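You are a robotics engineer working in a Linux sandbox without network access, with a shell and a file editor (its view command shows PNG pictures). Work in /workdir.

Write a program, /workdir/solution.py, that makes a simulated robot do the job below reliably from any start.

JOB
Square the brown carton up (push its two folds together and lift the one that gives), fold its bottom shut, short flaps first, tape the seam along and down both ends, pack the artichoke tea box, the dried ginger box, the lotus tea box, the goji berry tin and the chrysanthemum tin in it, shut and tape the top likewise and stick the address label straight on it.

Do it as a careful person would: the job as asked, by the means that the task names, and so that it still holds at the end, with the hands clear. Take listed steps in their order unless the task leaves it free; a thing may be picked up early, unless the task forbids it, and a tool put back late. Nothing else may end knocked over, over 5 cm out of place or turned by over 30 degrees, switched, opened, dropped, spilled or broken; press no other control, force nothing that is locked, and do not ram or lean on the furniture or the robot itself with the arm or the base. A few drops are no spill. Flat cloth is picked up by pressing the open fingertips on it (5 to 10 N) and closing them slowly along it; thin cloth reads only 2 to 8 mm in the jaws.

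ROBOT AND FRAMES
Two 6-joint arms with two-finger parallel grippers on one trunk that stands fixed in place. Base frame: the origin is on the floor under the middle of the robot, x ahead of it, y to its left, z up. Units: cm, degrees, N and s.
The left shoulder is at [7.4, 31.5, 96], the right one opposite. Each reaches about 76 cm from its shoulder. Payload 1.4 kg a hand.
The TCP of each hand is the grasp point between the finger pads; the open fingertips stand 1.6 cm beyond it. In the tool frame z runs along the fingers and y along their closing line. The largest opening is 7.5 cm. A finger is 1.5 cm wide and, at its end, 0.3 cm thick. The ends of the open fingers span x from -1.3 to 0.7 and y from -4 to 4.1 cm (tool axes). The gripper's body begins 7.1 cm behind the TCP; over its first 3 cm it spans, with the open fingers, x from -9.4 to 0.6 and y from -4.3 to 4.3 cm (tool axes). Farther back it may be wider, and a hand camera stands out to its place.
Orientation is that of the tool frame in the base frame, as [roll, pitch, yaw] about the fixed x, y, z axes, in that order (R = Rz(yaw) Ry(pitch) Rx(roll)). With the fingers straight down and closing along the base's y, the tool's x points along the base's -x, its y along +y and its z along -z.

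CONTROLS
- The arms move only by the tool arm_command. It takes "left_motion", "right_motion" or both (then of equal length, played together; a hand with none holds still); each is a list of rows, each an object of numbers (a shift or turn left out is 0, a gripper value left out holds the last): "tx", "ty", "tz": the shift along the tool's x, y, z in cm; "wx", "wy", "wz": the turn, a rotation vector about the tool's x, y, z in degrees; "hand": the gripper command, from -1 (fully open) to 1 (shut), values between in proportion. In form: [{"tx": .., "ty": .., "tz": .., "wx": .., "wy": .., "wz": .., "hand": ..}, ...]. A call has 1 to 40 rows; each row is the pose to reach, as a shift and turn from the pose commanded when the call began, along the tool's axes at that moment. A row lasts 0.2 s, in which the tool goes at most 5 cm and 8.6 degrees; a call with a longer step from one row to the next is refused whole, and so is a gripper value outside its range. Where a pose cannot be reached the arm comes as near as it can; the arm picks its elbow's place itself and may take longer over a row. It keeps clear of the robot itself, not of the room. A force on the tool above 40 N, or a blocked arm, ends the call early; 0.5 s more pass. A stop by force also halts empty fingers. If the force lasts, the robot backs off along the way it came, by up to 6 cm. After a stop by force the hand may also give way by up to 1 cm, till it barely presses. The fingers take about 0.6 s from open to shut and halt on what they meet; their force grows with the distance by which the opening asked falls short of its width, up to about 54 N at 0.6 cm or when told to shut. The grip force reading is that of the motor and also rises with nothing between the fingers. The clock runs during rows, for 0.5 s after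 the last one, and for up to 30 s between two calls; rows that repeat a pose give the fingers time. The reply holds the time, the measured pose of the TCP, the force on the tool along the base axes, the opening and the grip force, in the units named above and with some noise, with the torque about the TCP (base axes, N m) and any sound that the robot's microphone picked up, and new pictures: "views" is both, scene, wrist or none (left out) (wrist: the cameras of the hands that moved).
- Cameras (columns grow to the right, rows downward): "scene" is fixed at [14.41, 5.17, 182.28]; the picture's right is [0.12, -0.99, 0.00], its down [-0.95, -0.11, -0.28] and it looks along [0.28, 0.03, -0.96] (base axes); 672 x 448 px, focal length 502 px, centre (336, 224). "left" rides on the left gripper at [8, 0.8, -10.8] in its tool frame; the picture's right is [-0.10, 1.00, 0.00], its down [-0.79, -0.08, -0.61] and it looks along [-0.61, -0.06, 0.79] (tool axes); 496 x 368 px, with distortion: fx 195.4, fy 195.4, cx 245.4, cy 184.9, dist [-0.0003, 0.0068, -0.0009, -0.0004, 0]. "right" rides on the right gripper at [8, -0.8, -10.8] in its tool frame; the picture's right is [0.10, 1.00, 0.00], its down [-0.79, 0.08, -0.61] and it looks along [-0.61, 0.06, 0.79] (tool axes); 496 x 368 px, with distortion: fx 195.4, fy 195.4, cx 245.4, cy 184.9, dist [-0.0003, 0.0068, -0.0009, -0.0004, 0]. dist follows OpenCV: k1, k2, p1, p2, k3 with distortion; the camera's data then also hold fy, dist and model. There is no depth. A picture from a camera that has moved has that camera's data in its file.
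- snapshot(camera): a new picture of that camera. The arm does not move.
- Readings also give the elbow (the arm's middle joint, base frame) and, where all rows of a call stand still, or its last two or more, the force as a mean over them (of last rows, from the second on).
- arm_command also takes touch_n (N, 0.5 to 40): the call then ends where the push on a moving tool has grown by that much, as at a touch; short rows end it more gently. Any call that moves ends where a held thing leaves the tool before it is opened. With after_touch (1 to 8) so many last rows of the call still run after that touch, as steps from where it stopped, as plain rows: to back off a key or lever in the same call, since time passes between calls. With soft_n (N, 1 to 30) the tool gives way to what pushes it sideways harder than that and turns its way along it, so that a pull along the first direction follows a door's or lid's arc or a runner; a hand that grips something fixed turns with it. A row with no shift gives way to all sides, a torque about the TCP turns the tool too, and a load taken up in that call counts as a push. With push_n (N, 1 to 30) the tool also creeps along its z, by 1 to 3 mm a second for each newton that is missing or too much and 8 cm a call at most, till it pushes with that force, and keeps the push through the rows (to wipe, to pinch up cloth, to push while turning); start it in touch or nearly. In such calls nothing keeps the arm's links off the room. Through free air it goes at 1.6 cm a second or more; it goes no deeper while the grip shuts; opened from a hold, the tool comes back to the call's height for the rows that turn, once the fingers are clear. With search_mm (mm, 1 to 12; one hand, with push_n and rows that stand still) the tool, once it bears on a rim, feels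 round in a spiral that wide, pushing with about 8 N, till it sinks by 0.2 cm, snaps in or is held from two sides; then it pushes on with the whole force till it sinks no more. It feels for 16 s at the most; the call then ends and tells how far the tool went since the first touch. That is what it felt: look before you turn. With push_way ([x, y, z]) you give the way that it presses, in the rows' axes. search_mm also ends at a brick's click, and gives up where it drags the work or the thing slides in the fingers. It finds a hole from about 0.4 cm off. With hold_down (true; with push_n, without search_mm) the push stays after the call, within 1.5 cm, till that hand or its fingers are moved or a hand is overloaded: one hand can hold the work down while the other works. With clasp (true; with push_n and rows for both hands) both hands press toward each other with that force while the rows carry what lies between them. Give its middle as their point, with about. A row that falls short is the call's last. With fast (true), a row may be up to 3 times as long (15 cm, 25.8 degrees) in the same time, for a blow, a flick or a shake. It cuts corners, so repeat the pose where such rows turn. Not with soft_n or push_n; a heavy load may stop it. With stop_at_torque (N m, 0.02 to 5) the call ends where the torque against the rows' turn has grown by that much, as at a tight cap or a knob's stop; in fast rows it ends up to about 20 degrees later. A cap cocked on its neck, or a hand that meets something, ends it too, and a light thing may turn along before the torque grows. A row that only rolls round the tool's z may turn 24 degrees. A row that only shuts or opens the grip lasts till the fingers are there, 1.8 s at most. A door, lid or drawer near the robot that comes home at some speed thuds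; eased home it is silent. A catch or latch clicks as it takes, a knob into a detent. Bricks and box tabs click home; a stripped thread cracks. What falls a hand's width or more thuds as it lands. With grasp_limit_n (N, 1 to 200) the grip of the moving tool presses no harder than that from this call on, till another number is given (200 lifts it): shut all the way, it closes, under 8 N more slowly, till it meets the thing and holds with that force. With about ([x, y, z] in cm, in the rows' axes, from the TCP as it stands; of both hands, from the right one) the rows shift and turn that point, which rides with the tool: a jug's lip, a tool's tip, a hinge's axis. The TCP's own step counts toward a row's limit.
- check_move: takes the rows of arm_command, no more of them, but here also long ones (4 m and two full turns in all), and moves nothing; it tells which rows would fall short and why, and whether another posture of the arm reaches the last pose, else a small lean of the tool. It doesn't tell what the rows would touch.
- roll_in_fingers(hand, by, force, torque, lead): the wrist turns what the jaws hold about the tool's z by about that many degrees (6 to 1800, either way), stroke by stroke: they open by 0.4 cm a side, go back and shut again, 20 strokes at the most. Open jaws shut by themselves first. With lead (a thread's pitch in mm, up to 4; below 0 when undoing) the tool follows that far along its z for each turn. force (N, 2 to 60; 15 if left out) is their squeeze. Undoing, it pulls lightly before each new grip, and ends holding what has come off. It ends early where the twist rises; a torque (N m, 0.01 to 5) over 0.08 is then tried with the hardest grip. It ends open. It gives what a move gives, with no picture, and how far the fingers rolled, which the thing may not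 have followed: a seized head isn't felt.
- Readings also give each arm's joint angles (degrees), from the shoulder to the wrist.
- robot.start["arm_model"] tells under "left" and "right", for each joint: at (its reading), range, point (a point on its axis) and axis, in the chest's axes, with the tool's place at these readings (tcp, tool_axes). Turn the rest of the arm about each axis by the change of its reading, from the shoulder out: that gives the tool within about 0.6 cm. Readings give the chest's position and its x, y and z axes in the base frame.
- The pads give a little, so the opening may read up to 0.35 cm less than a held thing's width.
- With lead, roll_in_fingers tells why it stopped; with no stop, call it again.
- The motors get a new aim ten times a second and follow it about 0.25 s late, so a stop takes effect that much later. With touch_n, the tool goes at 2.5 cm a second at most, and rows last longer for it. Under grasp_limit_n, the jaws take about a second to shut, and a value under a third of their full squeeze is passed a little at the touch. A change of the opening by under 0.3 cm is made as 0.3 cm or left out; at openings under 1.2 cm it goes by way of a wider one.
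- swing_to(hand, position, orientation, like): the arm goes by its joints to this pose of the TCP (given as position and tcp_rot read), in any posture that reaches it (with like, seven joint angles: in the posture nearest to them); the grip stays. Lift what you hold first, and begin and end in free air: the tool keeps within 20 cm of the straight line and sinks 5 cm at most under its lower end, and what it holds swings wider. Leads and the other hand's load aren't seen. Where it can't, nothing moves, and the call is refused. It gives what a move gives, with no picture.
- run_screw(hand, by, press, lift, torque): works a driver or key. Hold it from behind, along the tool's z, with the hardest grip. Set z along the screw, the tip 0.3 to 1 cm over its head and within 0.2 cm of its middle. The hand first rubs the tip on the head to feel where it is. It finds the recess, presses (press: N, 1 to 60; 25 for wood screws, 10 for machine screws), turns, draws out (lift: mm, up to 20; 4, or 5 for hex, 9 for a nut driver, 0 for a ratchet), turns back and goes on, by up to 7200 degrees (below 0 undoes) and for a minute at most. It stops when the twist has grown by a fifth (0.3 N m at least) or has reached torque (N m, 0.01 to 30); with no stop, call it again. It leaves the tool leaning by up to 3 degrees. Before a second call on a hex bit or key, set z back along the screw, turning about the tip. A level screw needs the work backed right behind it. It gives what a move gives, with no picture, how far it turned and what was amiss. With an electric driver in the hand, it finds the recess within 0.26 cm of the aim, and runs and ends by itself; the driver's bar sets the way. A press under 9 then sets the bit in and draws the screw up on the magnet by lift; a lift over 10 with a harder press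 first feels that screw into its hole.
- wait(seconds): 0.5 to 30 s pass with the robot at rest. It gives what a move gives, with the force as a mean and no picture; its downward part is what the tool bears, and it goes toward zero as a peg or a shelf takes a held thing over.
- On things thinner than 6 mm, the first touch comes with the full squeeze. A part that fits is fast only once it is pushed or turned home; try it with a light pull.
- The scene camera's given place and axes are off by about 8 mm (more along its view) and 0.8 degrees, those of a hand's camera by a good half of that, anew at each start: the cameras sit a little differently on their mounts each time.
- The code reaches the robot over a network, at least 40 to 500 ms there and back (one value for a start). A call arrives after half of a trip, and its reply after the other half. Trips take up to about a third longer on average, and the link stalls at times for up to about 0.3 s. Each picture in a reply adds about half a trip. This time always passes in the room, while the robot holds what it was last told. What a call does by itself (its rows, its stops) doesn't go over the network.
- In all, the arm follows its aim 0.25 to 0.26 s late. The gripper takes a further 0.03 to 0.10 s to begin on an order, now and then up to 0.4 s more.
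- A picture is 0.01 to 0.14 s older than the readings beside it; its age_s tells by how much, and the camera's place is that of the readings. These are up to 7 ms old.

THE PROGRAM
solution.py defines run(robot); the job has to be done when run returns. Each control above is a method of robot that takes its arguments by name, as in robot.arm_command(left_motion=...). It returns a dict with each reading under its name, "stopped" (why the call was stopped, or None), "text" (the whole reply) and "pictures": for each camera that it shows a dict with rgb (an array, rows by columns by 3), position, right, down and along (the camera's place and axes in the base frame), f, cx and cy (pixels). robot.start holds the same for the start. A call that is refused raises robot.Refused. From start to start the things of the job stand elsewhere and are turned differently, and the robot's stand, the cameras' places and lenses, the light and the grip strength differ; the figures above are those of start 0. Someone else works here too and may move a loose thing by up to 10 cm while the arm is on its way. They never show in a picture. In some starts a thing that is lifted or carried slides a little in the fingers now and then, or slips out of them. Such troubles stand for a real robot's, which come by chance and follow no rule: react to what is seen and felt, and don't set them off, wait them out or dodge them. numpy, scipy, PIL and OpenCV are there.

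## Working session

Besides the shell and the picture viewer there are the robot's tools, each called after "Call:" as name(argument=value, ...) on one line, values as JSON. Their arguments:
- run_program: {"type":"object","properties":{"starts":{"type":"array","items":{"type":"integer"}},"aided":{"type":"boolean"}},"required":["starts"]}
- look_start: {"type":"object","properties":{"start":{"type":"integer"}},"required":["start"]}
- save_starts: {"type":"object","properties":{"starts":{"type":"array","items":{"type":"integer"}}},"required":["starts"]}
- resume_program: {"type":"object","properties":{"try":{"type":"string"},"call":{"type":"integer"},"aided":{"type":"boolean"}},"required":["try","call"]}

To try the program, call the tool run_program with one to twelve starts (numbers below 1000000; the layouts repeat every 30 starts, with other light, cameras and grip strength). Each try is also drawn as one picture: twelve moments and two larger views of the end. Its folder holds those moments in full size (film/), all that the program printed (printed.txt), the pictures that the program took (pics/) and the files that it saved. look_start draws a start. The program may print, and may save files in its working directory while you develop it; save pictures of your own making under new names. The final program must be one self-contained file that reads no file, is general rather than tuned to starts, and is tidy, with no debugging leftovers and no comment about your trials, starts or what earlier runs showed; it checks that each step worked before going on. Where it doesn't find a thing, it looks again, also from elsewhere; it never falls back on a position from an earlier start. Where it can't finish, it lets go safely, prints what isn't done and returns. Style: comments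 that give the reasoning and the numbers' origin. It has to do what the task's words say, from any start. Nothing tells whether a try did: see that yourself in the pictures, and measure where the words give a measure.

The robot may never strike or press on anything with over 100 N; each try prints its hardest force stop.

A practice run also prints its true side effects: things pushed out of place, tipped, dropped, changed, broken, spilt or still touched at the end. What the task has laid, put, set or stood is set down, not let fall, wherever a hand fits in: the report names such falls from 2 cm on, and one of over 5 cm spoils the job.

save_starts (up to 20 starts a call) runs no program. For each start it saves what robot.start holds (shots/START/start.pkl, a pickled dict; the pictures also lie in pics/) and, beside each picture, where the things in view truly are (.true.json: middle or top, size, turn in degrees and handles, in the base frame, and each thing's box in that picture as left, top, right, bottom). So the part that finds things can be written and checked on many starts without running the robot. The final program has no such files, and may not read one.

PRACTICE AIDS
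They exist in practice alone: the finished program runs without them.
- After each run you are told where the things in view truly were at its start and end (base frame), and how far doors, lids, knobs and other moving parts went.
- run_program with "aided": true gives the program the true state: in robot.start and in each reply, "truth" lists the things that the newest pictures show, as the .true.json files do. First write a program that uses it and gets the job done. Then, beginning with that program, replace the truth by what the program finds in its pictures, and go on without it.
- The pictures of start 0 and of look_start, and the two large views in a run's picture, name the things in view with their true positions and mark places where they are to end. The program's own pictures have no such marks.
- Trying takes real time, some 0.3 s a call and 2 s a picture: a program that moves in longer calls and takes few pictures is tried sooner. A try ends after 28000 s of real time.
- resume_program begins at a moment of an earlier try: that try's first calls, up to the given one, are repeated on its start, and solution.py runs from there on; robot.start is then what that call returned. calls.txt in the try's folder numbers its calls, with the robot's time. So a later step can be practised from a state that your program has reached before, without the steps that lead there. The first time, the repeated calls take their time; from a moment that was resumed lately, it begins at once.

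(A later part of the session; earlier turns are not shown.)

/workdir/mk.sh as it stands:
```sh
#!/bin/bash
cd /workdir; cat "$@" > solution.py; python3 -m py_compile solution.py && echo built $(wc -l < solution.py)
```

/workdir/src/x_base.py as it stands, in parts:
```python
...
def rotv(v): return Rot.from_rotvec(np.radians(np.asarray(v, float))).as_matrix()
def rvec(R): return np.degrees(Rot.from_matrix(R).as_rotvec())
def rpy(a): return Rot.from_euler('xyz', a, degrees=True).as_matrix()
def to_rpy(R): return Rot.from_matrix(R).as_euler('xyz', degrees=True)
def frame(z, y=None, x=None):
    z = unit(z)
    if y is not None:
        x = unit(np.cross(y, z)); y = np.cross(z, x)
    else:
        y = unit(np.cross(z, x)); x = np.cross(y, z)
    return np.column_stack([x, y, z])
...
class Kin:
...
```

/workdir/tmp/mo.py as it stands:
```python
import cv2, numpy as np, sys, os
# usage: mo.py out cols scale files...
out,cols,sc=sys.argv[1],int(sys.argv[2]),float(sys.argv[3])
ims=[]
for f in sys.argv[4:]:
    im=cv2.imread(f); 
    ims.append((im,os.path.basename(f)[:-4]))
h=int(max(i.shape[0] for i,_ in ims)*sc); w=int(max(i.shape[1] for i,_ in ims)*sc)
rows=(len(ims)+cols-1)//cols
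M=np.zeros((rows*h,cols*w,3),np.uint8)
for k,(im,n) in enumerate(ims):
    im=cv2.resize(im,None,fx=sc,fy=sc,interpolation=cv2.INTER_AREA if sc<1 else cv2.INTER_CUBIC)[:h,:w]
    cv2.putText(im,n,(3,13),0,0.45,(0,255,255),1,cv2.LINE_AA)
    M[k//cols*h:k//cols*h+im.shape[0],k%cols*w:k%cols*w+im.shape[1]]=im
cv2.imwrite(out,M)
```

View /workdir/tmp/a.png

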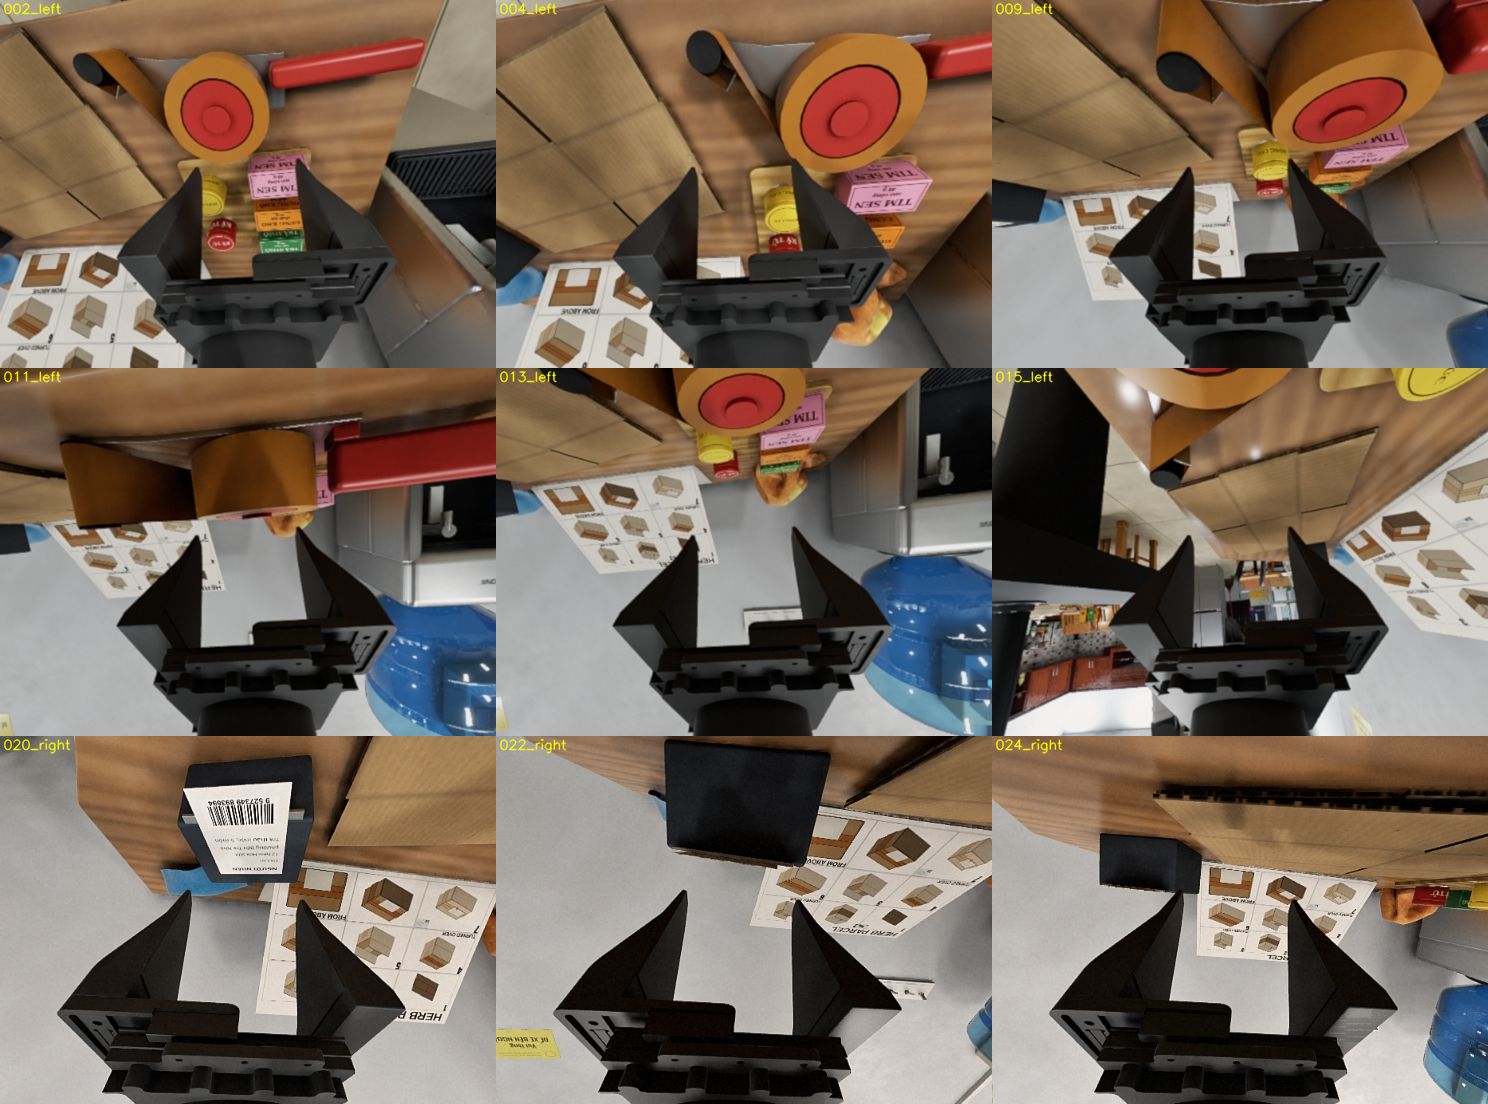

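```bash
cd /workdir; python3 - <<'E'
import cv2, numpy as np
P='runs/003_start0/pics/'
a=cv2.imread(P+'004_left.png')[10:190,170:350]; b=cv2.imread(P+'009_left.png')[0:180,130:310]; c=cv2.imread(P+'002_left.png')[20:170,60:435]
top=np.hstack([cv2.resize(cv2.rotate(x,cv2.ROTATE_180),None,fx=3.5,fy=3.5,interpolation=cv2.INTER_CUBIC) for x in (a,b)])
c=cv2.resize(cv2.rotate(c,cv2.ROTATE_180),(top.shape[1],int(150*top.shape[1]/375)),interpolation=cv2.INTER_CUBIC)
M=np.vstack([top,c]); M=(255*(M/255.)**0.7).astype(np.uint8)
cv2.imwrite('tmp/a.png',M)
E
cat runs/003_start0/pics/002_left.json; python3 -c "
import cv2; print(cv2.imread('/workdir/runs/003_start0/film.png').shape, cv2.imread('/workdir/runs/003_start0/film/04_11s.png').shape)"
```

```text
{"position": [34.02, 34.43, 98.89], "right": [0.1113, 0.9938, 0.002], "down": [0.784, -0.089, 0.6144], "along": [0.6107, -0.0669, -0.789], "f": 195.4, "cx": 245.4, "cy": 184.9, "fy": 195.4, "dist": [-0.0003, 0.0068, -0.0009, -0.0004, 0], "model": "radial", "age_s": 0.107}(1000, 1280, 3) (400, 640, 3)
```

View /workdir/tmp/a.png

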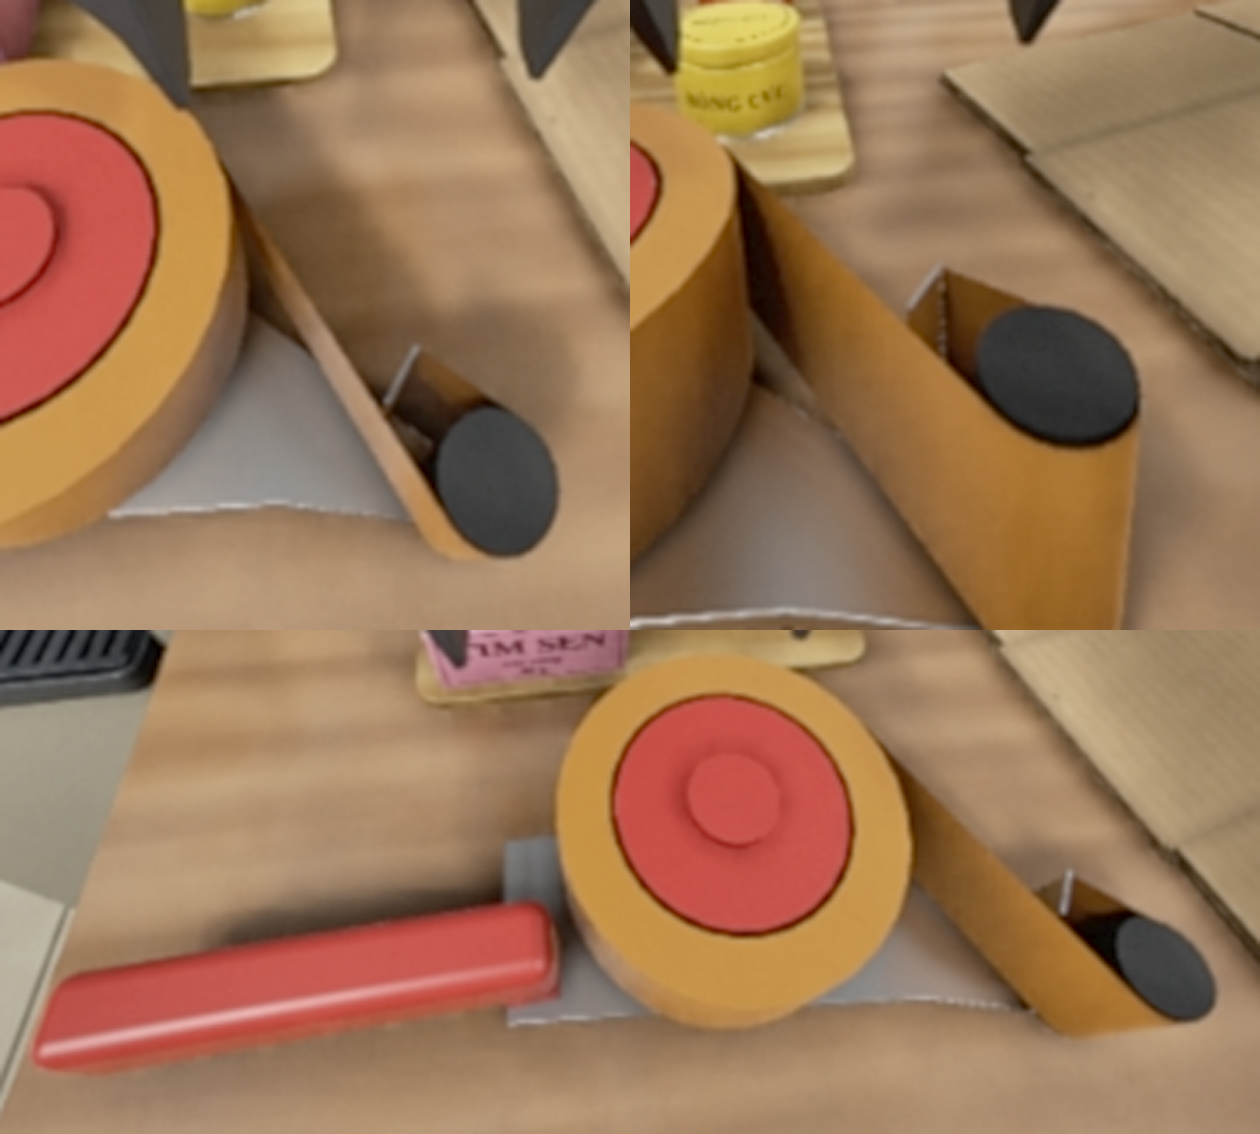

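View /workdir/runs/003_start0/film.png

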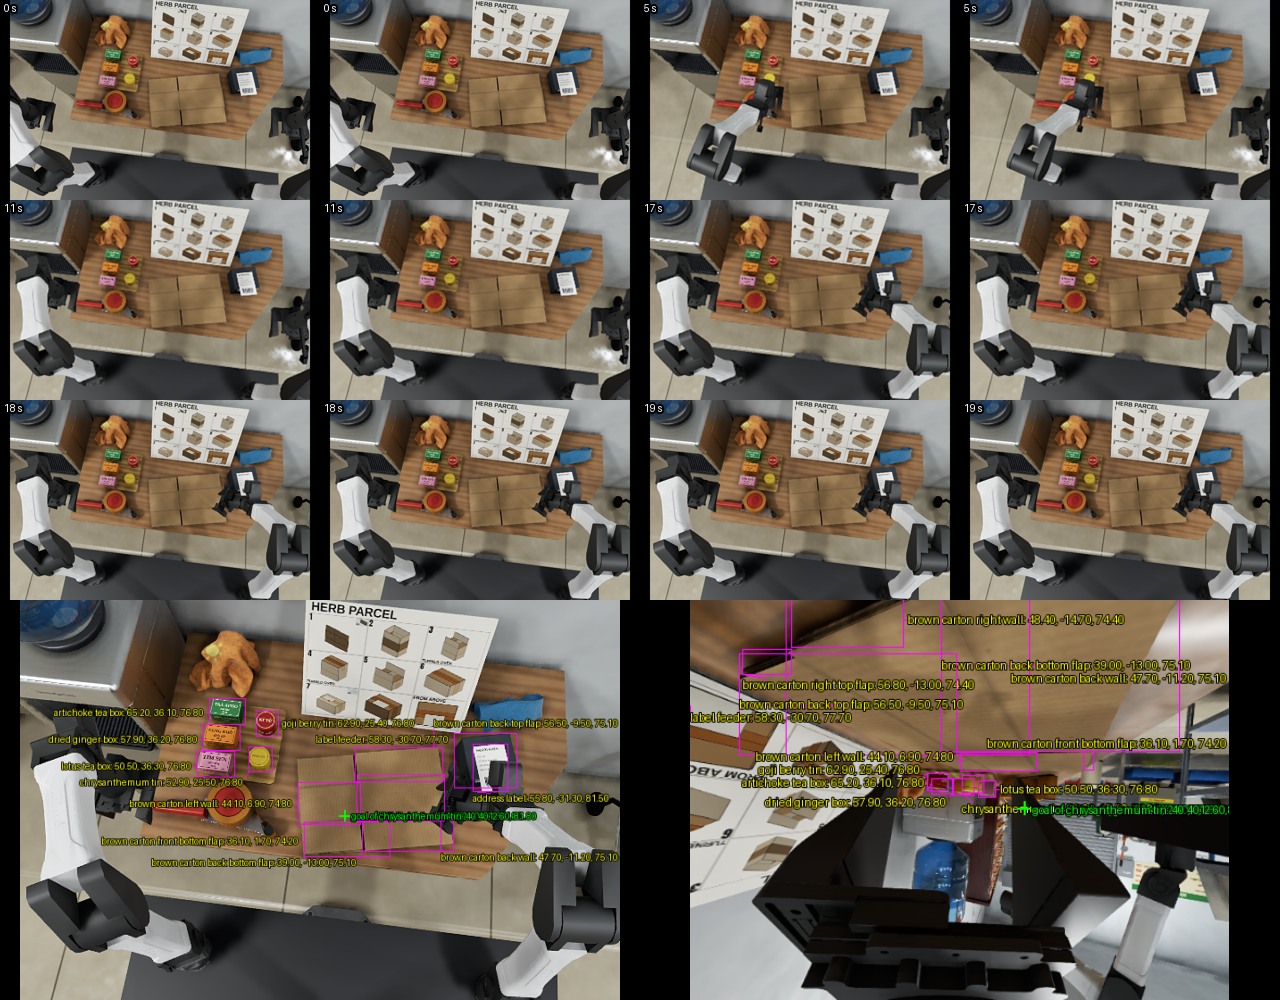

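```bash
cd /workdir; cat > tmp/camerr.py <<'E'
import sys; sys.path.insert(0,'src')
from x_base import *
import pickle, itertools
from scipy.optimize import least_squares
def corners(t):
    c=np.array(t['centre']); s=np.array(t['size'])/2; R=rotv([0,0,t['yaw']])
    return np.array([c+R@(s*np.array(k)) for k in itertools.product([-1,1],repeat=3)])
for i in range(0,30):
  s=pickle.load(open(f'shots/{i}/start.pkl','rb'))
  for cam in ['left','right','scene']:
    p=s['pictures'][cam]
    T=[t for t in json.load(open(f'shots/{i}/pics/000_{cam}.true.json'))['things'] if 'box' in t and 'size' in t and 'tin' not in t['name'] and 'gun' not in t['name'] and 'feeder' not in t['name']]
    H,W=p['rgb'].shape[:2]
    T=[t for t in T if t['box'][0]>2 and t['box'][2]<W-2 and t['box'][1]>2 and t['box'][3]<H-2]
    if len(T)<3: continue
    R0=np.column_stack([p['right'],p['down'],p['along']])
    def res(x):
        R=rotv(x[:3])@R0; c=p['position']+x[3:]; r=[]
        for t in T:
            q=(corners(t)-c)@R; u=q[:,:2]/q[:,2:]*p['f']+[p['cx'],p['cy']]
            r+=list(np.r_[u.min(0),u.max(0)]-t['box'])
        return np.r_[r,x[3:]*0.3]
    o=least_squares(res,np.zeros(6))
    if i<14: print(i,cam,len(T),o.x.round(1),'rms',np.sqrt(np.mean(o.fun**2)).round(2),'before',np.sqrt(np.mean(res(np.zeros(6))**2)).round(1))
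E
python3 tmp/camerr.py
```

```text
0 left 4 [-3.8 -4.9  3.8 -6.7 -2.8  0. ] rms 3.58 before 13.7
0 scene 4 [ 0.7  0.7  0.2  0.5 -1.2  1. ] rms 0.26 before 2.1
1 left 4 [-9.3 -2.3  0.5 -7.9  4.8 -1. ] rms 9.64 before 19.0
1 scene 4 [-0.2  0.2  0.1  0.9 -0.6 -1. ] rms 0.33 before 4.1
2 left 3 [-17.6  40.5  -3.8  26.    9.8   3.7] rms 6.31 before 39.4
2 right 4 [-0.2  2.9 -3.4  1.8  1.3  2.2] rms 1.59 before 7.9
2 scene 4 [  1.3 -15.6  -1.2 -25.8  -0.9 -14.2] rms 4.43 before 6.9
3 left 4 [  9.3  11.    8.6  -2.5 -13.8  14.8] rms 5.12 before 13.5
3 scene 4 [ 0.4  0.6  0.1  0.7 -0.4  1.2] rms 0.3 before 1.9
4 right 4 [ 5.1  3.5  6.6  3.7 -7.   1.1] rms 8.2 before 11.6
4 scene 4 [-0.2 -4.4 -1.2 -8.7  1.4 -4.9] rms 2.59 before 3.4
5 left 3 [-20.1 -10.4 -18.4   7.5  14.7 -17. ] rms 11.04 before 33.6
5 right 4 [ 1.8  1.9  2.6  0.3 -0.4  1.6] rms 2.41 before 11.9
5 scene 4 [ -0.9  -4.6  -2.4 -10.9   3.6  -5.6] rms 3.34 before 7.5
6 right 4 [-1.  -2.2  2.4 -0.1 -0.5 -1. ] rms 0.54 before 4.7
6 scene 5 [  1.4 -13.5   3.4 -25.8  -4.6  -6.6] rms 13.92 before 15.4
7 left 4 [-24.3  -6.7 -10.9   1.6  18.7 -14.3] rms 8.81 before 26.0
7 right 3 [-4.6  2.7 -6.6 -8.   1.1  6. ] rms 6.48 before 11.7
7 scene 4 [ -0.6  -6.1  -2.2 -12.3   4.3  -7.8] rms 3.01 before 5.2
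8 scene 4 [ 0.7 -2.8  0.5 -8.2 -0.3  0.6] rms 2.94 before 3.9
9 left 3 [-16.8 -11.7  -8.   -3.9  19.9 -14.7] rms 9.73 before 26.4
9 right 3 [-2.1  3.1 -4.5  2.5  5.5  2. ] rms 3.52 before 5.4
9 scene 4 [-0.1 -0.   0.4 -0.1  0.3 -1. ] rms 0.24 before 1.8
10 left 4 [ 1.2  6.   4.8 -2.  -5.2  9.4] rms 3.29 before 8.7
10 right 3 [-8.2 -7.3 -2.  -1.3 10.5 -4.5] rms 8.49 before 13.4
10 scene 4 [-0.   0.3  0.3 -1.  -1.7  1.1] rms 0.32 before 6.6
11 left 4 [-3.2 -3.1  6.2 -6.5 -1.4 -1.3] rms 3.31 before 5.7
11 right 4 [-8.5 -1.1 -2.7 -0.6  7.6 -1.1] rms 3.23 before 14.5
11 scene 4 [ 1.   1.3  0.2  0.4 -1.2  3. ] rms 0.36 before 5.8
12 left 4 [  7.4   2.2  10.2  -8.3 -17.2  11.8] rms 6.01 before 17.9
12 right 4 [-1.5  1.  -4.4  1.4  6.1  1. ] rms 5.68 before 7.6
12 scene 4 [ 1.2  0.5  0.5  0.  -1.   1.9] rms 0.27 before 4.3
13 left 3 [  9.1  16.3   5.3   0.5 -11.2  25.8] rms 4.89 before 12.9
13 right 4 [ 0.8  1.3 -3.   0.   0.7 -0.3] rms 0.41 before 6.3
13 scene 4 [-0.6 -4.2 -1.1 -7.5  2.3 -4. ] rms 1.98 before 3.7
```

```bash
cd /workdir; cat > src/x_move.py <<'E'
DOWN = frame([0, 0, -1], y=[0, 1, 0])
def ori(yaw=0, pitch=0, roll=0, spin=0):
    "tool down, spun about its z, pitched forward, rolled (top toward -y for +), then yawed"
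    return rotv([0, 0, yaw]) @ rotv([roll, 0, 0]) @ rotv([0, -pitch, 0]) @ DOWN @ rotv([0, 0, spin])
def tips(p, R): return np.asarray(p, float) - 1.6 * R[:, 2]
class X:
    def __init__(s, robot, start=None):
        s.robot = robot; s.r = robot.start; st = start or robot.start
        s.K = {h: Kin(st, h) for h in ('left', 'right')}
        s.cmd = {h: s.meas(h) for h in s.K}
        s.n = 0; s.T = {}; s.take(s.r); s.t0 = time.time()
    def take(s, r):
        for t in r.get('truth', []): s.T[t['name'].replace('brown carton ', '')] = t
    def meas(s, h): return np.array(s.r[h + '_position']), rpy(s.r[h + '_tcp_rot'])
    def q(s, h): return np.array(s.r[h + '_joint angles'])[J]
    def call(s, name, **kw):
        r = getattr(s.robot, name)(**kw); s.n += 1; s.take(r)
        if name != 'snapshot': s.r = r
        return r
    def snap(s, *cams):
        for c in cams: r = s.call('snapshot', camera=c)
        return r
    def swing(s, h, p, R):
        s.call('swing_to', hand=h, position=list(map(float, p)), orientation=to_rpy(R).tolist())
        s.cmd[h] = (np.array(p, float), R)
    def go(s, left=None, right=None, v=15, w=35, grip={}, hold=0, **kw):
        W = {h: ([x] if isinstance(x, tuple) else x) for h, x in (('left', left), ('right', right)) if x is not None}
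        m = max(len(x) for x in W.values()); rows = {h: [] for h in W}
        last = {h: s.cmd[h] for h in W}
        for k in range(m):
            nx = {h: W[h][min(k, len(W[h]) - 1)] for h in W}
            nx = {h: (np.asarray(a, float), last[h][1] if b is None else b) for h, (a, b) in nx.items()}
            n = max(1, *[math.ceil(max(np.linalg.norm(nx[h][0] - last[h][0]) / (v * .2), np.linalg.norm(rvec(last[h][1].T @ nx[h][1])) / (w * .2)) - 1e-6) for h in W])
            for h in W:
                d = rvec(last[h][1].T @ nx[h][1])
                rows[h] += [(last[h][0] + (nx[h][0] - last[h][0]) * i / n, last[h][1] @ rotv(d * i / n)) for i in range(1, n + 1)]
            last = nx
        for h in W: rows[h] += [rows[h][-1]] * hold
        N = len(next(iter(rows.values())))
        for a in range(0, N, 40):
            arg = {}
            for h in W:
                p0, R0 = s.cmd[h]; L = []
                for p, R in rows[h][a:a + 40]:
                    t = R0.T @ (p - p0); o = rvec(R0.T @ R)
                    d = dict(zip(('tx', 'ty', 'tz', 'wx', 'wy', 'wz'), map(float, np.r_[t, o].round(4))))
                    if h in grip: d['hand'] = float(grip[h])
                    L.append(d)
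                arg[h + '_motion'] = L
            r = s.call('arm_command', **arg, **kw)
            for h in W: s.cmd[h] = rows[h][a:a + 40][-1]
            extra = [l for l in r['text'].split('\n') if not l.startswith(('left_', 'right_', 'chest', 'clock', 'left joints', 'right joints'))]
            if extra: print('   >>', extra)
            if r['stopped']:
                print('   STOP', r['stopped'])
                for h in W: s.cmd[h] = s.meas(h)
                return r['stopped']
    def grip(s, h, g, n=2, **kw):
        return s.go(**{h: s.cmd[h]}, grip={h: g}, hold=n - 1, **kw)
    def show(s, tag='', hands=('left', 'right')):
        o = '%d t%.1f r%.0f %s' % (s.n, s.r['clock'], time.time() - s.t0, tag)
        for h in hands:
            p, R = s.meas(h)
            o += ' |%s %s e%s a%.1f F%s w%.2f' % (h[0], p.round(1), (p - s.cmd[h][0]).round(1), np.linalg.norm(rvec(R @ s.cmd[h][1].T)), np.round(s.r[h + '_wrist_force']).astype(int), s.r[h + '_width'])
        print(o)
    def carton(s):
        T = {t['name'].replace('brown carton ', ''): t for t in s.r.get('truth', [])}
        c = T.get('brown carton')
        print('     C', c and (c['centre'], c['yaw'], c['tilt']), ' '.join('%s=%.0f' % (''.join(w[0] for w in n.split()), t['now']) for n, t in T.items() if 'now' in t and 'water' not in n))
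np.set_printoptions(suppress=True, linewidth=200)
E
cat > exp/e2.py <<'E'
def run(robot):
    x = X(robot)
    c = np.array([46.8, 1.0, 74.0])
    RL = ori(0, 15, -15); RR = ori(0, 25, 0)
    A = c + [-1, 11.2, 0]; C = c + [-1, -26.2, 0]
    x.swing('left', tips(A + [0, 2.0, 12], RL), RL); x.swing('right', tips(C + [0, -2, 12], RR), RR)
    x.go(left=(tips(A + [0, 2, 2], RL), RL), right=(tips(C + [0, -2, 2], RR), RR), grip=dict(left=1, right=1), hold=2); x.show('above')
    x.snap('left', 'right', 'scene'); x.carton()
    z = {}
    for h, P, R, s in (('left', A, RL, 1), ('right', C, RR, -1)):
        x.go(**{h: (tips(P + [0, 2 * s, -2], R), R)}, v=2, touch_n=5); x.show('touch', [h])
        x.call('wait', seconds=0.5); x.show('after', [h])
        z[h] = x.meas(h)[0][2] + 1.6 * R[2, 2]
        x.go(**{h: (x.cmd[h][0] + [0, 0, 0.0], R)}, hold=1); x.show('zero', [h])
        x.go(**{h: (x.cmd[h][0] + [0, 0, 0.3], R)}, hold=1); x.show('up', [h])
    print(z)
    A[2] = z['left'] + 0.3; C[2] = z['right'] + 0.3
    x.go(left=(tips(A + [0, 0.3, 0], RL), RL), right=(tips(C + [0, -0.3, 0], RR), RR), v=3); x.show('at'); x.carton()
    x.go(left=(tips(A + [0, 0, 0], RL), RL), right=(tips(C + [0, 0.6, 0], RR), RR), v=3); x.show('push'); x.carton()
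    x.go(right=(tips(C + [0, 1.2, 0], RR), RR), v=3); x.show('push'); x.carton()
    B = C + [0, 15.2, 0]
    for th in (10, 20, 35, 50, 65, 80, 90, 105):
        sh = np.array([0, -th / 90 * 7, 0])
        RL = ori(0, 15, -15 - min(th, 70) / 70 * 25)
        P = B + sh + 15.2 * np.array([0, -math.cos(math.radians(th)), math.sin(math.radians(th))]) + [0, 1.0, 0]
        x.go(left=(tips(A + sh, RL), RL), right=(tips(P, RR), RR), v=5); x.show('th%d' % th); x.carton()
        if th in (20, 50, 90): x.snap('scene')
    x.snap('right')
    x.go(right=(x.cmd['right'][0] + [0, -4, 0], None), v=4); x.show('off'); x.carton()
    x.go(right=(x.cmd['right'][0] + [0, -6, 2], None), v=4); x.show('off'); x.carton()
    x.call('wait', seconds=3); x.snap('scene'); x.show(); x.carton()
E
./mk.sh src/x_base.py src/x_move.py exp/e2.py
```

```text
built 152
```

Call:
run_program(starts=[29], aided=true)

```text
start 29: the program ran to its end; ended at 38 s after 33 calls; force stops 0; side effects: hp box is still touched; hp box left is still touched; picture: runs/004_start29/film.png
truly, at the start (base frame, cm): brown carton middle [46.8, 1.0, 74.2], turned -90.0 degrees; artichoke tea box middle [65.0, 31.5, 76.8], turned -90.0 degrees; brown carton inside top [42.3, 1.0, 81.8], turned -90.0 degrees; dried ginger box middle [57.6, 31.5, 76.8], turned -90.0 degrees; lotus tea box middle [50.2, 31.5, 76.8], turned -90.0 degrees; goji berry tin middle [62.8, 20.7, 76.8], turned -90.0 degrees; chrysanthemum tin middle [52.8, 20.7, 76.8], turned -90.0 degrees; address label middle [57.7, -31.5, 81.5], turned -90.0 degrees; brown carton right bottom flap middle [38.3, -17.5, 74.4], turned to -0.0 degrees (shut 90.0, open 0.0); brown carton back bottom flap middle [37.9, -14.0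, 75.1], turned to 0.0 degrees (shut 90.0, open 0.0); label feeder middle [60.3, -31.5, 77.7], turned -90.0 degrees; red tape gun middle [39.3, 29.0, 76.9], turned -90.0 degrees; brown carton back wall middle [46.8, -14.0, 75.1], turned to 178.0 degrees (shut 90.0, open 0.0); water cooler cool paddle middle [64.3, 59.5, 80.1], turned to -0.0 degrees (shut 0.0, open 22.0); water cooler cold paddle middle [64.3, 70.5, 80.1], turned to -0.0 degrees (shut 0.0, open 22.0); brown carton back top flap middle [55.7, -14.0, 75.1], turned to 0.0 degrees (shut 90.0, open 0.0)
truly, at the end (base frame, cm): brown carton middle [46.9, 0.2, 74.2], turned -90.0 degrees; artichoke tea box middle [65.0, 31.5, 76.8], turned -90.0 degrees; brown carton inside top [42.5, 0.2, 81.8], turned -90.0 degrees; dried ginger box middle [57.6, 31.5, 76.8], turned -90.0 degrees; lotus tea box middle [50.2, 31.5, 76.8], turned -90.0 degrees; goji berry tin middle [62.8, 20.7, 76.8], turned -90.0 degrees; chrysanthemum tin middle [52.8, 20.7, 76.8], turned -90.0 degrees; address label middle [57.7, -31.5, 81.5], turned -90.0 degrees; brown carton left wall middle [46.9, 3.7, 74.8], turned to 2.0 degrees (shut 90.0, open 0.0); brown carton left bottom flap middle [38.5, 3.7, 74.8], turned to 0.0 degrees (shut 90.0, open 0.0); brown carton left top flap middle [55.4, 3.7, 74.8], turned to 0.0 degrees (shut 90.0, open 0.0); brown carton front bottom flap middle [38.1, 0.2, 74.2], turned to 0.0 degrees (shut 90.0, open 0.0); red tape gun middle [39.3, 29.0, 76.9], turned -90.0 degrees; brown carton front top flap middle [55.8, 0.2, 74.2], turned to 0.0 degrees (shut 90.0, open 0.0); herb order board middle [57.8, 26.5, 74.4], turned -90.0 degrees; brown carton back wall middle [46.9, -14.8, 75.1], turned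 to 178.0 degrees (shut 90.0, open 0.0)
truly, parts that move: brown carton right bottom flap turns from 90 (shut) to 0 (open) degrees: -0 at the start, -0.1 to -0 on the way, -0.1 at the end; brown carton back bottom flap turns from 90 (shut) to 0 (open) degrees: 0 at the start, 0 to 0 on the way, 0 at the end; brown carton back wall turns from 90 (shut) to 0 (open) degrees: 178 at the start, 178 to 178 on the way, 178 at the end; water cooler cool paddle turns from 0 (shut) to 22 (open) degrees: -0 at the start, -0 to -0 on the way, -0 at the end; water cooler cold paddle turns from 0 (shut) to 22 (open) degrees: -0 at the start, -0 to -0 on the way, -0 at the end; brown carton back top flap turns from 90 (shut) to 0 (open) degrees: 0 at the start, 0 to 0 on the way, 0 at the end; brown carton left wall turns from 90 (shut) to 0 (open) degrees: 2 at the start, 2 to 2 on the way, 2 at the end; brown carton left bottom flap turns from 90 (shut) to 0 (open) degrees: 0 at the start, 0 to 0 on the way, 0 at the end
], -90.0, 0) rw=2 lw=2 rbf=-0 lbf=0 bw=178 ltf=0 bbf=0 fbf=0
18 t20.1 r62 th10 |l [45.5 12.2 76.1] e[ 0.1  0.3 -0. ] a0.8 F[ 1 -2  1] w0.00 |r [ 45.  -24.8  77.9] e[-0.2 -0.  -0.4] a0.6 F[ 4  1 -2] w0.00
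     C ([46.8, 0.8, 74.2], -91.0, 0) rw=2 lw=2 rbf=-0 lbf=0 bw=178 ltf=0 bbf=0 fbf=0
19 t21.4 r67 th20 |l [45.6 11.8 76. ] e[ 0.2  0.6 -0. ] a1.3 F[0 0 3] w0.00 |r [ 44.9 -24.9  80.5] e[-0.2 -0.1 -0.4] a0.6 F[ 0  0 -2] w0.00
     C ([46.8, 0.3, 74.2], -91.0, 0) lw=2 rw=2 lbf=0 rbf=-0 bw=178 ltf=0 bbf=0 fbf=0
21 t23.0 r76 th35 |l [45.5 11.7 75.9] e[ 0.1  1.5 -0.1] a3.0 F[-3  6  4] w0.00 |r [ 44.9 -24.4  83.9] e[-0.2 -0.2 -0.5] a0.3 F[-1  0 -1] w0.00
     C ([46.8, 0.3, 74.2], -91.0, 0) lw=2 lbf=0 rw=2 ltf=0 rbf=-0 bw=178 fbf=0 bbf=0
22 t24.5 r83 th50 |l [45.5 11.6 75.8] e[ 0.1  2.5 -0.1] a5.2 F[-2 10 10] w0.00 |r [ 45.  -22.8  86.8] e[-0.2 -0.2 -0.5] a0.3 F[-4 -1 -1] w0.00
     C ([46.8, 0.3, 74.2], -91.0, 0) lw=2 lbf=0 ltf=0 rw=2 fbf=0 bw=178 rbf=-0
24 t26.1 r92 th65 |l [45.4 11.7 75.7] e[ 0.   3.6 -0.2] a6.6 F[-3 13 11] w0.00 |r [ 44.9 -20.5  88.9] e[-0.2 -0.  -0.6] a0.3 F[-3 -2 -1] w0.00
     C ([46.8, 0.3, 74.2], -91.0, 0) lw=2 lbf=0 ltf=0 fbf=0 rw=2 bw=178 ftf=0
25 t27.3 r98 th80 |l [45.4 11.6 75.6] e[ 0.   4.6 -0.2] a8.2 F[-4 18 15] w0.00 |r [ 45.1 -17.9  90.8] e[-0.  -0.1  0.1] a0.5 F[-5 -2 -2] w0.00
     C ([46.8, 0.3, 74.2], -90.0, 0) lw=2 lbf=0 ltf=0 fbf=0 ftf=0 bw=178 rw=2
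26 t28.3 r103 th90 |l [45.4 11.5 75.6] e[ 0.   5.3 -0.2] a8.7 F[-8 22 17] w0.00 |r [ 45.  -16.   90.9] e[-0.1 -0.   0. ] a0.4 F[-6 -2 -2] w0.00
     C ([46.9, 0.3, 74.2], -90.0, 0) lw=2 lbf=0 ltf=0 fbf=0 ftf=0 bw=178 rw=2
28 t29.7 r111 th105 |l [45.4 11.4 75.6] e[ 0.   6.3 -0.2] a10.0 F[-10  25  20] w0.00 |r [ 45.  -13.2  90.4] e[-0.1  0.   0. ] a0.5 F[-3 -1 -1] w0.00
     C ([46.9, 0.3, 74.2], -90.0, 0) lw=2 lbf=0 ltf=0 fbf=0 bw=178 ftf=0 rw=2
30 t31.5 r120 off |l [45.4 11.4 75.6] e[ 0.   6.3 -0.2] a10.0 F[-9 24 18] w0.00 |r [ 45.  -17.2  90.1] e[-0.1  0.  -0.3] a0.6 F[2 1 1] w0.00
     C ([46.9, 0.2, 74.2], -90.0, 0) lw=2 lbf=0 ltf=0 fbf=0 bw=178 ftf=0 bbf=0
31 t33.7 r131 off |l [45.4 11.3 75.6] e[ 0.   6.3 -0.2] a10.0 F[-7 23 17] w0.00 |r [ 45.2 -23.2  92.1] e[ 0.1  0.  -0.2] a0.5 F[4 1 0] w0.00
     C ([46.9, 0.2, 74.2], -90.0, 0) lw=2 lbf=0 ltf=0 fbf=0 ftf=0 bw=178
33 t37.3 r149  |l [45.4 11.3 75.7] e[ 0.   6.2 -0.2] a10.0 F[-8 23 18] w0.00 |r [ 45.2 -23.2  92.1] e[ 0.1  0.  -0.3] a0.5 F[2 0 1] w0.00
     C ([46.9, 0.2, 74.2], -90.0, 0) lw=2 lbf=0 ltf=0 fbf=0 ftf=0 bw=178
```

```bash
cd /workdir; d=$(ls -dt runs/* | head -1); cat $d/printed.txt; python3 tmp/mo.py tmp/a.png 3 0.7 $(ls $d/pics/*.png | grep -v /000_)
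```

```text
3 t4.4 r11 above |l [45.5 14.5 77.8] e[ 0.1 -0.1  0.3] a0.3 F[1 0 0] w0.00 |r [ 45.1 -27.2  77.7] e[0.  0.  0.2] a0.3 F[0 0 1] w0.00
     C ([46.8, 1.0, 74.2], -90.0, 0) lw=2 rbf=-0 lbf=0 bw=178 ltf=0 bbf=0 fbf=0
   >> ["stopped in row 8 (left hand): the force on the tool changed by as much as was asked; the commanded pose now lies on the row's line, as far along as the tool got"]
   STOP stopped in row 8 (left hand): the force on the tool changed by as much as was asked; the commanded pose now lies on the row's line, as far along as the tool got
7 t7.1 r21 touch |l [45.3 14.5 75.8] e[0. 0. 0.] a0.0 F[0 0 0] w0.00
8 t8.2 r24 after |l [45.4 14.6 75.8] e[0.  0.1 0. ] a0.0 F[ 0  0 -1] w0.00
9 t9.2 r26 zero |l [45.4 14.6 75.8] e[0.  0.1 0. ] a0.1 F[1 0 0] w0.00
10 t10.3 r29 up |l [45.3 14.5 75.8] e[-0.   0.  -0.3] a0.1 F[0 0 0] w0.00
   >> ["stopped in row 9 (right hand): the force on the tool changed by as much as was asked; the commanded pose now lies on the row's line, as far along as the tool got"]
   STOP stopped in row 9 (right hand): the force on the tool changed by as much as was asked; the commanded pose now lies on the row's line, as far along as the tool got
11 t12.7 r37 touch |r [ 45.2 -27.1  75.4] e[0. 0. 0.] a0.0 F[0 0 1] w0.00
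12 t13.8 r40 after |r [ 45.2 -27.1  75.4] e[0. 0. 0.] a0.0 F[-1  0  0] w0.00
13 t14.8 r43 zero |r [ 45.2 -27.1  75.4] e[0. 0. 0.] a0.3 F[0 0 1] w0.00
14 t15.8 r46 up |r [ 45.1 -27.1  75.4] e[-0.   0.  -0.3] a0.4 F[ 1  0 -1] w0.00
{'left': np.float64(74.32717967697245), 'right': np.float64(73.93990754074136)}
15 t17.1 r49 at |l [45.5 12.9 76.1] e[ 0.1  0.  -0. ] a0.6 F[ 3  0 -1] w0.00 |r [ 45.  -25.6  75.4] e[-0.1 -0.1 -0.3] a0.5 F[-2  0  0] w0.00
     C ([46.8, 1.0, 74.2], -90.0, 0) rw=2 lw=2 rbf=-0 lbf=0 bw=178 ltf=0 bbf=0 fbf=0
16 t18.1 r53 push |l [45.4 12.6 76.1] e[ 0.  0. -0.] a0.5 F[-2  0  0] w0.00 |r [ 45.  -24.9  75.4] e[-0.1 -0.3 -0.2] a0.4 F[-1  0  1] w0.00
     C ([46.8, 1.3, 74.2], -90.0, 0) rw=2 lw=2 rbf=-0 lbf=0 bw=178 ltf=0 bbf=0 fbf=0
17 t18.9 r56 push |l [45.4 12.7 76.1] e[ 0.   0.1 -0. ] a0.5 F[0 1 0] w0.00 |r [ 45.  -24.8  75.5] e[-0.2 -0.8 -0.2] a1.3 F[-4 -3  1] w0.00
     C ([46.8, 1.4, 74.2], -90.0, 0) rw=2 lw=2 rbf=-0 lbf=0 bw=178 ltf=0 bbf=0 fbf=0
18 t20.1 r62 th10 |l [45.5 12.2 76.1] e[ 0.1  0.3 -0. ] a0.8 F[ 1 -2  1] w0.00 |r [ 45.  -24.8  77.9] e[-0.2 -0.  -0.4] a0.6 F[ 4  1 -2] w0.00
     C ([46.8, 0.8, 74.2], -91.0, 0) rw=2 lw=2 rbf=-0 lbf=0 bw=178 ltf=0 bbf=0 fbf=0
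19 t21.4 r67 th20 |l [45.6 11.8 76. ] e[ 0.2  0.6 -0. ] a1.3 F[0 0 3] w0.00 |r [ 44.9 -24.9  80.5] e[-0.2 -0.1 -0.4] a0.6 F[ 0  0 -2] w0.00
     C ([46.8, 0.3, 74.2], -91.0, 0) lw=2 rw=2 lbf=0 rbf=-0 bw=178 ltf=0 bbf=0 fbf=0
21 t23.0 r76 th35 |l [45.5 11.7 75.9] e[ 0.1  1.5 -0.1] a3.0 F[-3  6  4] w0.00 |r [ 44.9 -24.4  83.9] e[-0.2 -0.2 -0.5] a0.3 F[-1  0 -1] w0.00
     C ([46.8, 0.3, 74.2], -91.0, 0) lw=2 lbf=0 rw=2 ltf=0 rbf=-0 bw=178 fbf=0 bbf=0
22 t24.5 r83 th50 |l [45.5 11.6 75.8] e[ 0.1  2.5 -0.1] a5.2 F[-2 10 10] w0.00 |r [ 45.  -22.8  86.8] e[-0.2 -0.2 -0.5] a0.3 F[-4 -1 -1] w0.00
     C ([46.8, 0.3, 74.2], -91.0, 0) lw=2 lbf=0 ltf=0 rw=2 fbf=0 bw=178 rbf=-0
24 t26.1 r92 th65 |l [45.4 11.7 75.7] e[ 0.   3.6 -0.2] a6.6 F[-3 13 11] w0.00 |r [ 44.9 -20.5  88.9] e[-0.2 -0.  -0.6] a0.3 F[-3 -2 -1] w0.00
     C ([46.8, 0.3, 74.2], -91.0, 0) lw=2 lbf=0 ltf=0 fbf=0 rw=2 bw=178 ftf=0
25 t27.3 r98 th80 |l [45.4 11.6 75.6] e[ 0.   4.6 -0.2] a8.2 F[-4 18 15] w0.00 |r [ 45.1 -17.9  90.8] e[-0.  -0.1  0.1] a0.5 F[-5 -2 -2] w0.00
     C ([46.8, 0.3, 74.2], -90.0, 0) lw=2 lbf=0 ltf=0 fbf=0 ftf=0 bw=178 rw=2
26 t28.3 r103 th90 |l [45.4 11.5 75.6] e[ 0.   5.3 -0.2] a8.7 F[-8 22 17] w0.00 |r [ 45.  -16.   90.9] e[-0.1 -0.   0. ] a0.4 F[-6 -2 -2] w0.00
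     C ([46.9, 0.3, 74.2], -90.0, 0) lw=2 lbf=0 ltf=0 fbf=0 ftf=0 bw=178 rw=2
28 t29.7 r111 th105 |l [45.4 11.4 75.6] e[ 0.   6.3 -0.2] a10.0 F[-10  25  20] w0.00 |r [ 45.  -13.2  90.4] e[-0.1  0.   0. ] a0.5 F[-3 -1 -1] w0.00
     C ([46.9, 0.3, 74.2], -90.0, 0) lw=2 lbf=0 ltf=0 fbf=0 bw=178 ftf=0 rw=2
30 t31.5 r120 off |l [45.4 11.4 75.6] e[ 0.   6.3 -0.2] a10.0 F[-9 24 18] w0.00 |r [ 45.  -17.2  90.1] e[-0.1  0.  -0.3] a0.6 F[2 1 1] w0.00
     C ([46.9, 0.2, 74.2], -90.0, 0) lw=2 lbf=0 ltf=0 fbf=0 bw=178 ftf=0 bbf=0
31 t33.7 r131 off |l [45.4 11.3 75.6] e[ 0.   6.3 -0.2] a10.0 F[-7 23 17] w0.00 |r [ 45.2 -23.2  92.1] e[ 0.1  0.  -0.2] a0.5 F[4 1 0] w0.00
     C ([46.9, 0.2, 74.2], -90.0, 0) lw=2 lbf=0 ltf=0 fbf=0 ftf=0 bw=178
33 t37.3 r149  |l [45.4 11.3 75.7] e[ 0.   6.2 -0.2] a10.0 F[-8 23 18] w0.00 |r [ 45.2 -23.2  92.1] e[ 0.1  0.  -0.3] a0.5 F[2 0 1] w0.00
     C ([46.9, 0.2, 74.2], -90.0, 0) lw=2 lbf=0 ltf=0 fbf=0 ftf=0 bw=178
```

View /workdir/tmp/a.png

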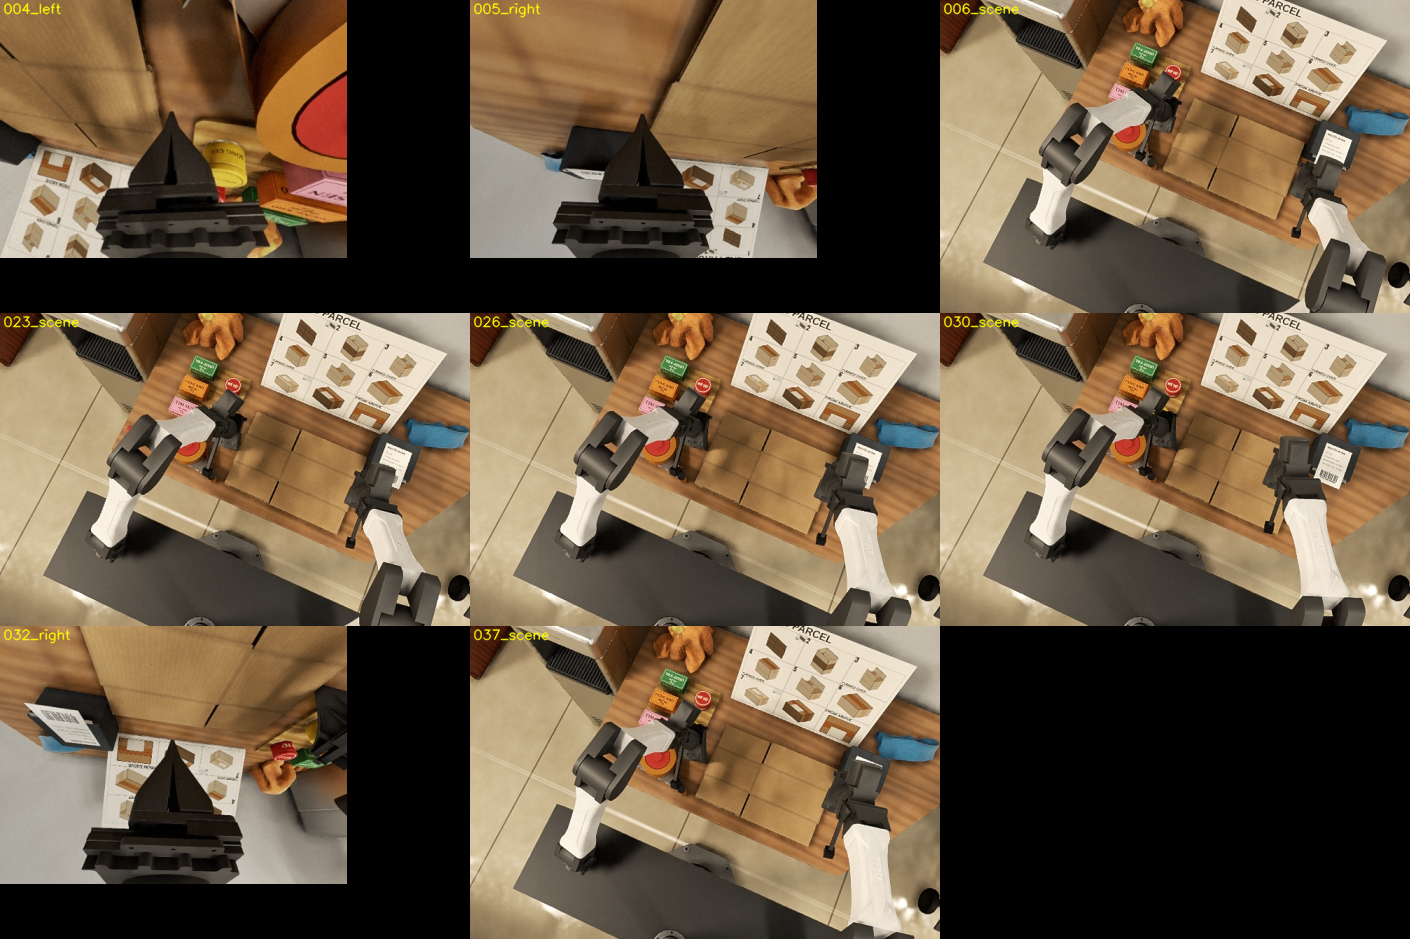

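```bash
cd /workdir; cat > exp/e3.py <<'E'
def run(robot):
    print('wall', time.strftime('%H:%M:%S'))
    x = X(robot)
    cam = robot.start['pictures']['scene']['position']
    V = int(np.argmin([np.linalg.norm(cam - p) for p in ([20, 2, 185], [21, 40, 178], [6, 42, 210], [23, 37, 177])]))
    print('variant', V)
    c = np.array(x.T['brown carton']['centre']); c[2] = 74
    RL = ori(0, 15, -15)
    RR = [ori(0, 25, 0), ori(0, 20, 45), ori(10, 20, 55), ori(0, 25, 20)][V]
    g = -1 if V == 2 else 1
    off = np.array([0, -3.9 if V == 2 else 0, 1.6])
    def tr(P): return (P - RR @ off, RR)
    A = c + [-1, 11.2, 0]; C = c + [-3, -26.2, 0]
    x.swing('left', tips(A + [0, 2.0, 10], RL), RL); x.swing('right', *tr(C + [0, -1.5, 10]))
    x.go(left=(tips(A + [0, 1.5, 1.5], RL), RL), right=tr(C + [0, -1.5, 1.5]), grip=dict(left=1, right=g), hold=1); x.show('above')
    x.go(left=(tips(A + [0, 1.5, -2], RL), RL), v=2.5, touch_n=5)
    x.go(right=tr(C + [0, -1.5, -2]), v=2.5, touch_n=5); x.show('touch')
    A[2] = (x.meas('left')[0] + 1.6 * RL[:, 2])[2]; C[2] = (x.meas('right')[0] + RR @ off)[2]
    print(A, C)
    x.snap('right', 'scene')
    for d in ((1, 2, 3, 4, 5.5, 7, 8.5) if V == 0 else (1, 2.5, 4)):
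        x.go(left=(tips(A - [0, d / 2, 0], RL), RL), right=tr(C + [0, d / 2 + (.5 if V else 0), 0]), v=4); x.show('push'); x.carton()
        if x.T['back wall']['now'] < 172: break
    B = C + [0, 15.2, 0]
    for th in (5, 12, 25, 45, 70, 90):
        sh = np.array([0, -max(0, th - 30) / 60 * 7, 0])
        RL = ori(0, 15, -15 - min(max(0, th - 30), 50) / 50 * 25)
        pre = 2 if th < 30 else 1
        P = B + sh + 15.2 * np.array([0, -math.cos(math.radians(th)), math.sin(math.radians(th))]) + [0, pre, -th / 90 * 2]
        x.go(left=(tips(A + sh - [0, pre, 0], RL), RL), right=tr(P), v=8); x.show('th%d' % th); x.carton()
        if th in (25, 90): x.snap('scene')
        if th == 25 and x.T['back wall']['now'] > 172: return
    x.go(right=(x.cmd['right'][0] + [0, -4, 0], None), v=8); x.show('off'); x.carton()
    x.go(right=(x.cmd['right'][0] + [0, -6, 2], None), v=8); x.show('off'); x.carton()
    x.call('wait', seconds=1); x.snap('scene'); x.show(); x.carton()
    print('wall', time.strftime('%H:%M:%S'))
E
sed -i "s/if extra: print('   >>', extra)/extra = [l for l in extra if not l.startswith('stopped')]\n            if extra: print('   >>', extra)/; s/print('   STOP', r\['stopped'\])/print('   STOP', r['stopped'][:90])/" src/x_move.py
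./mk.sh src/x_base.py src/x_move.py exp/e3.py
```

```text
built 158
```

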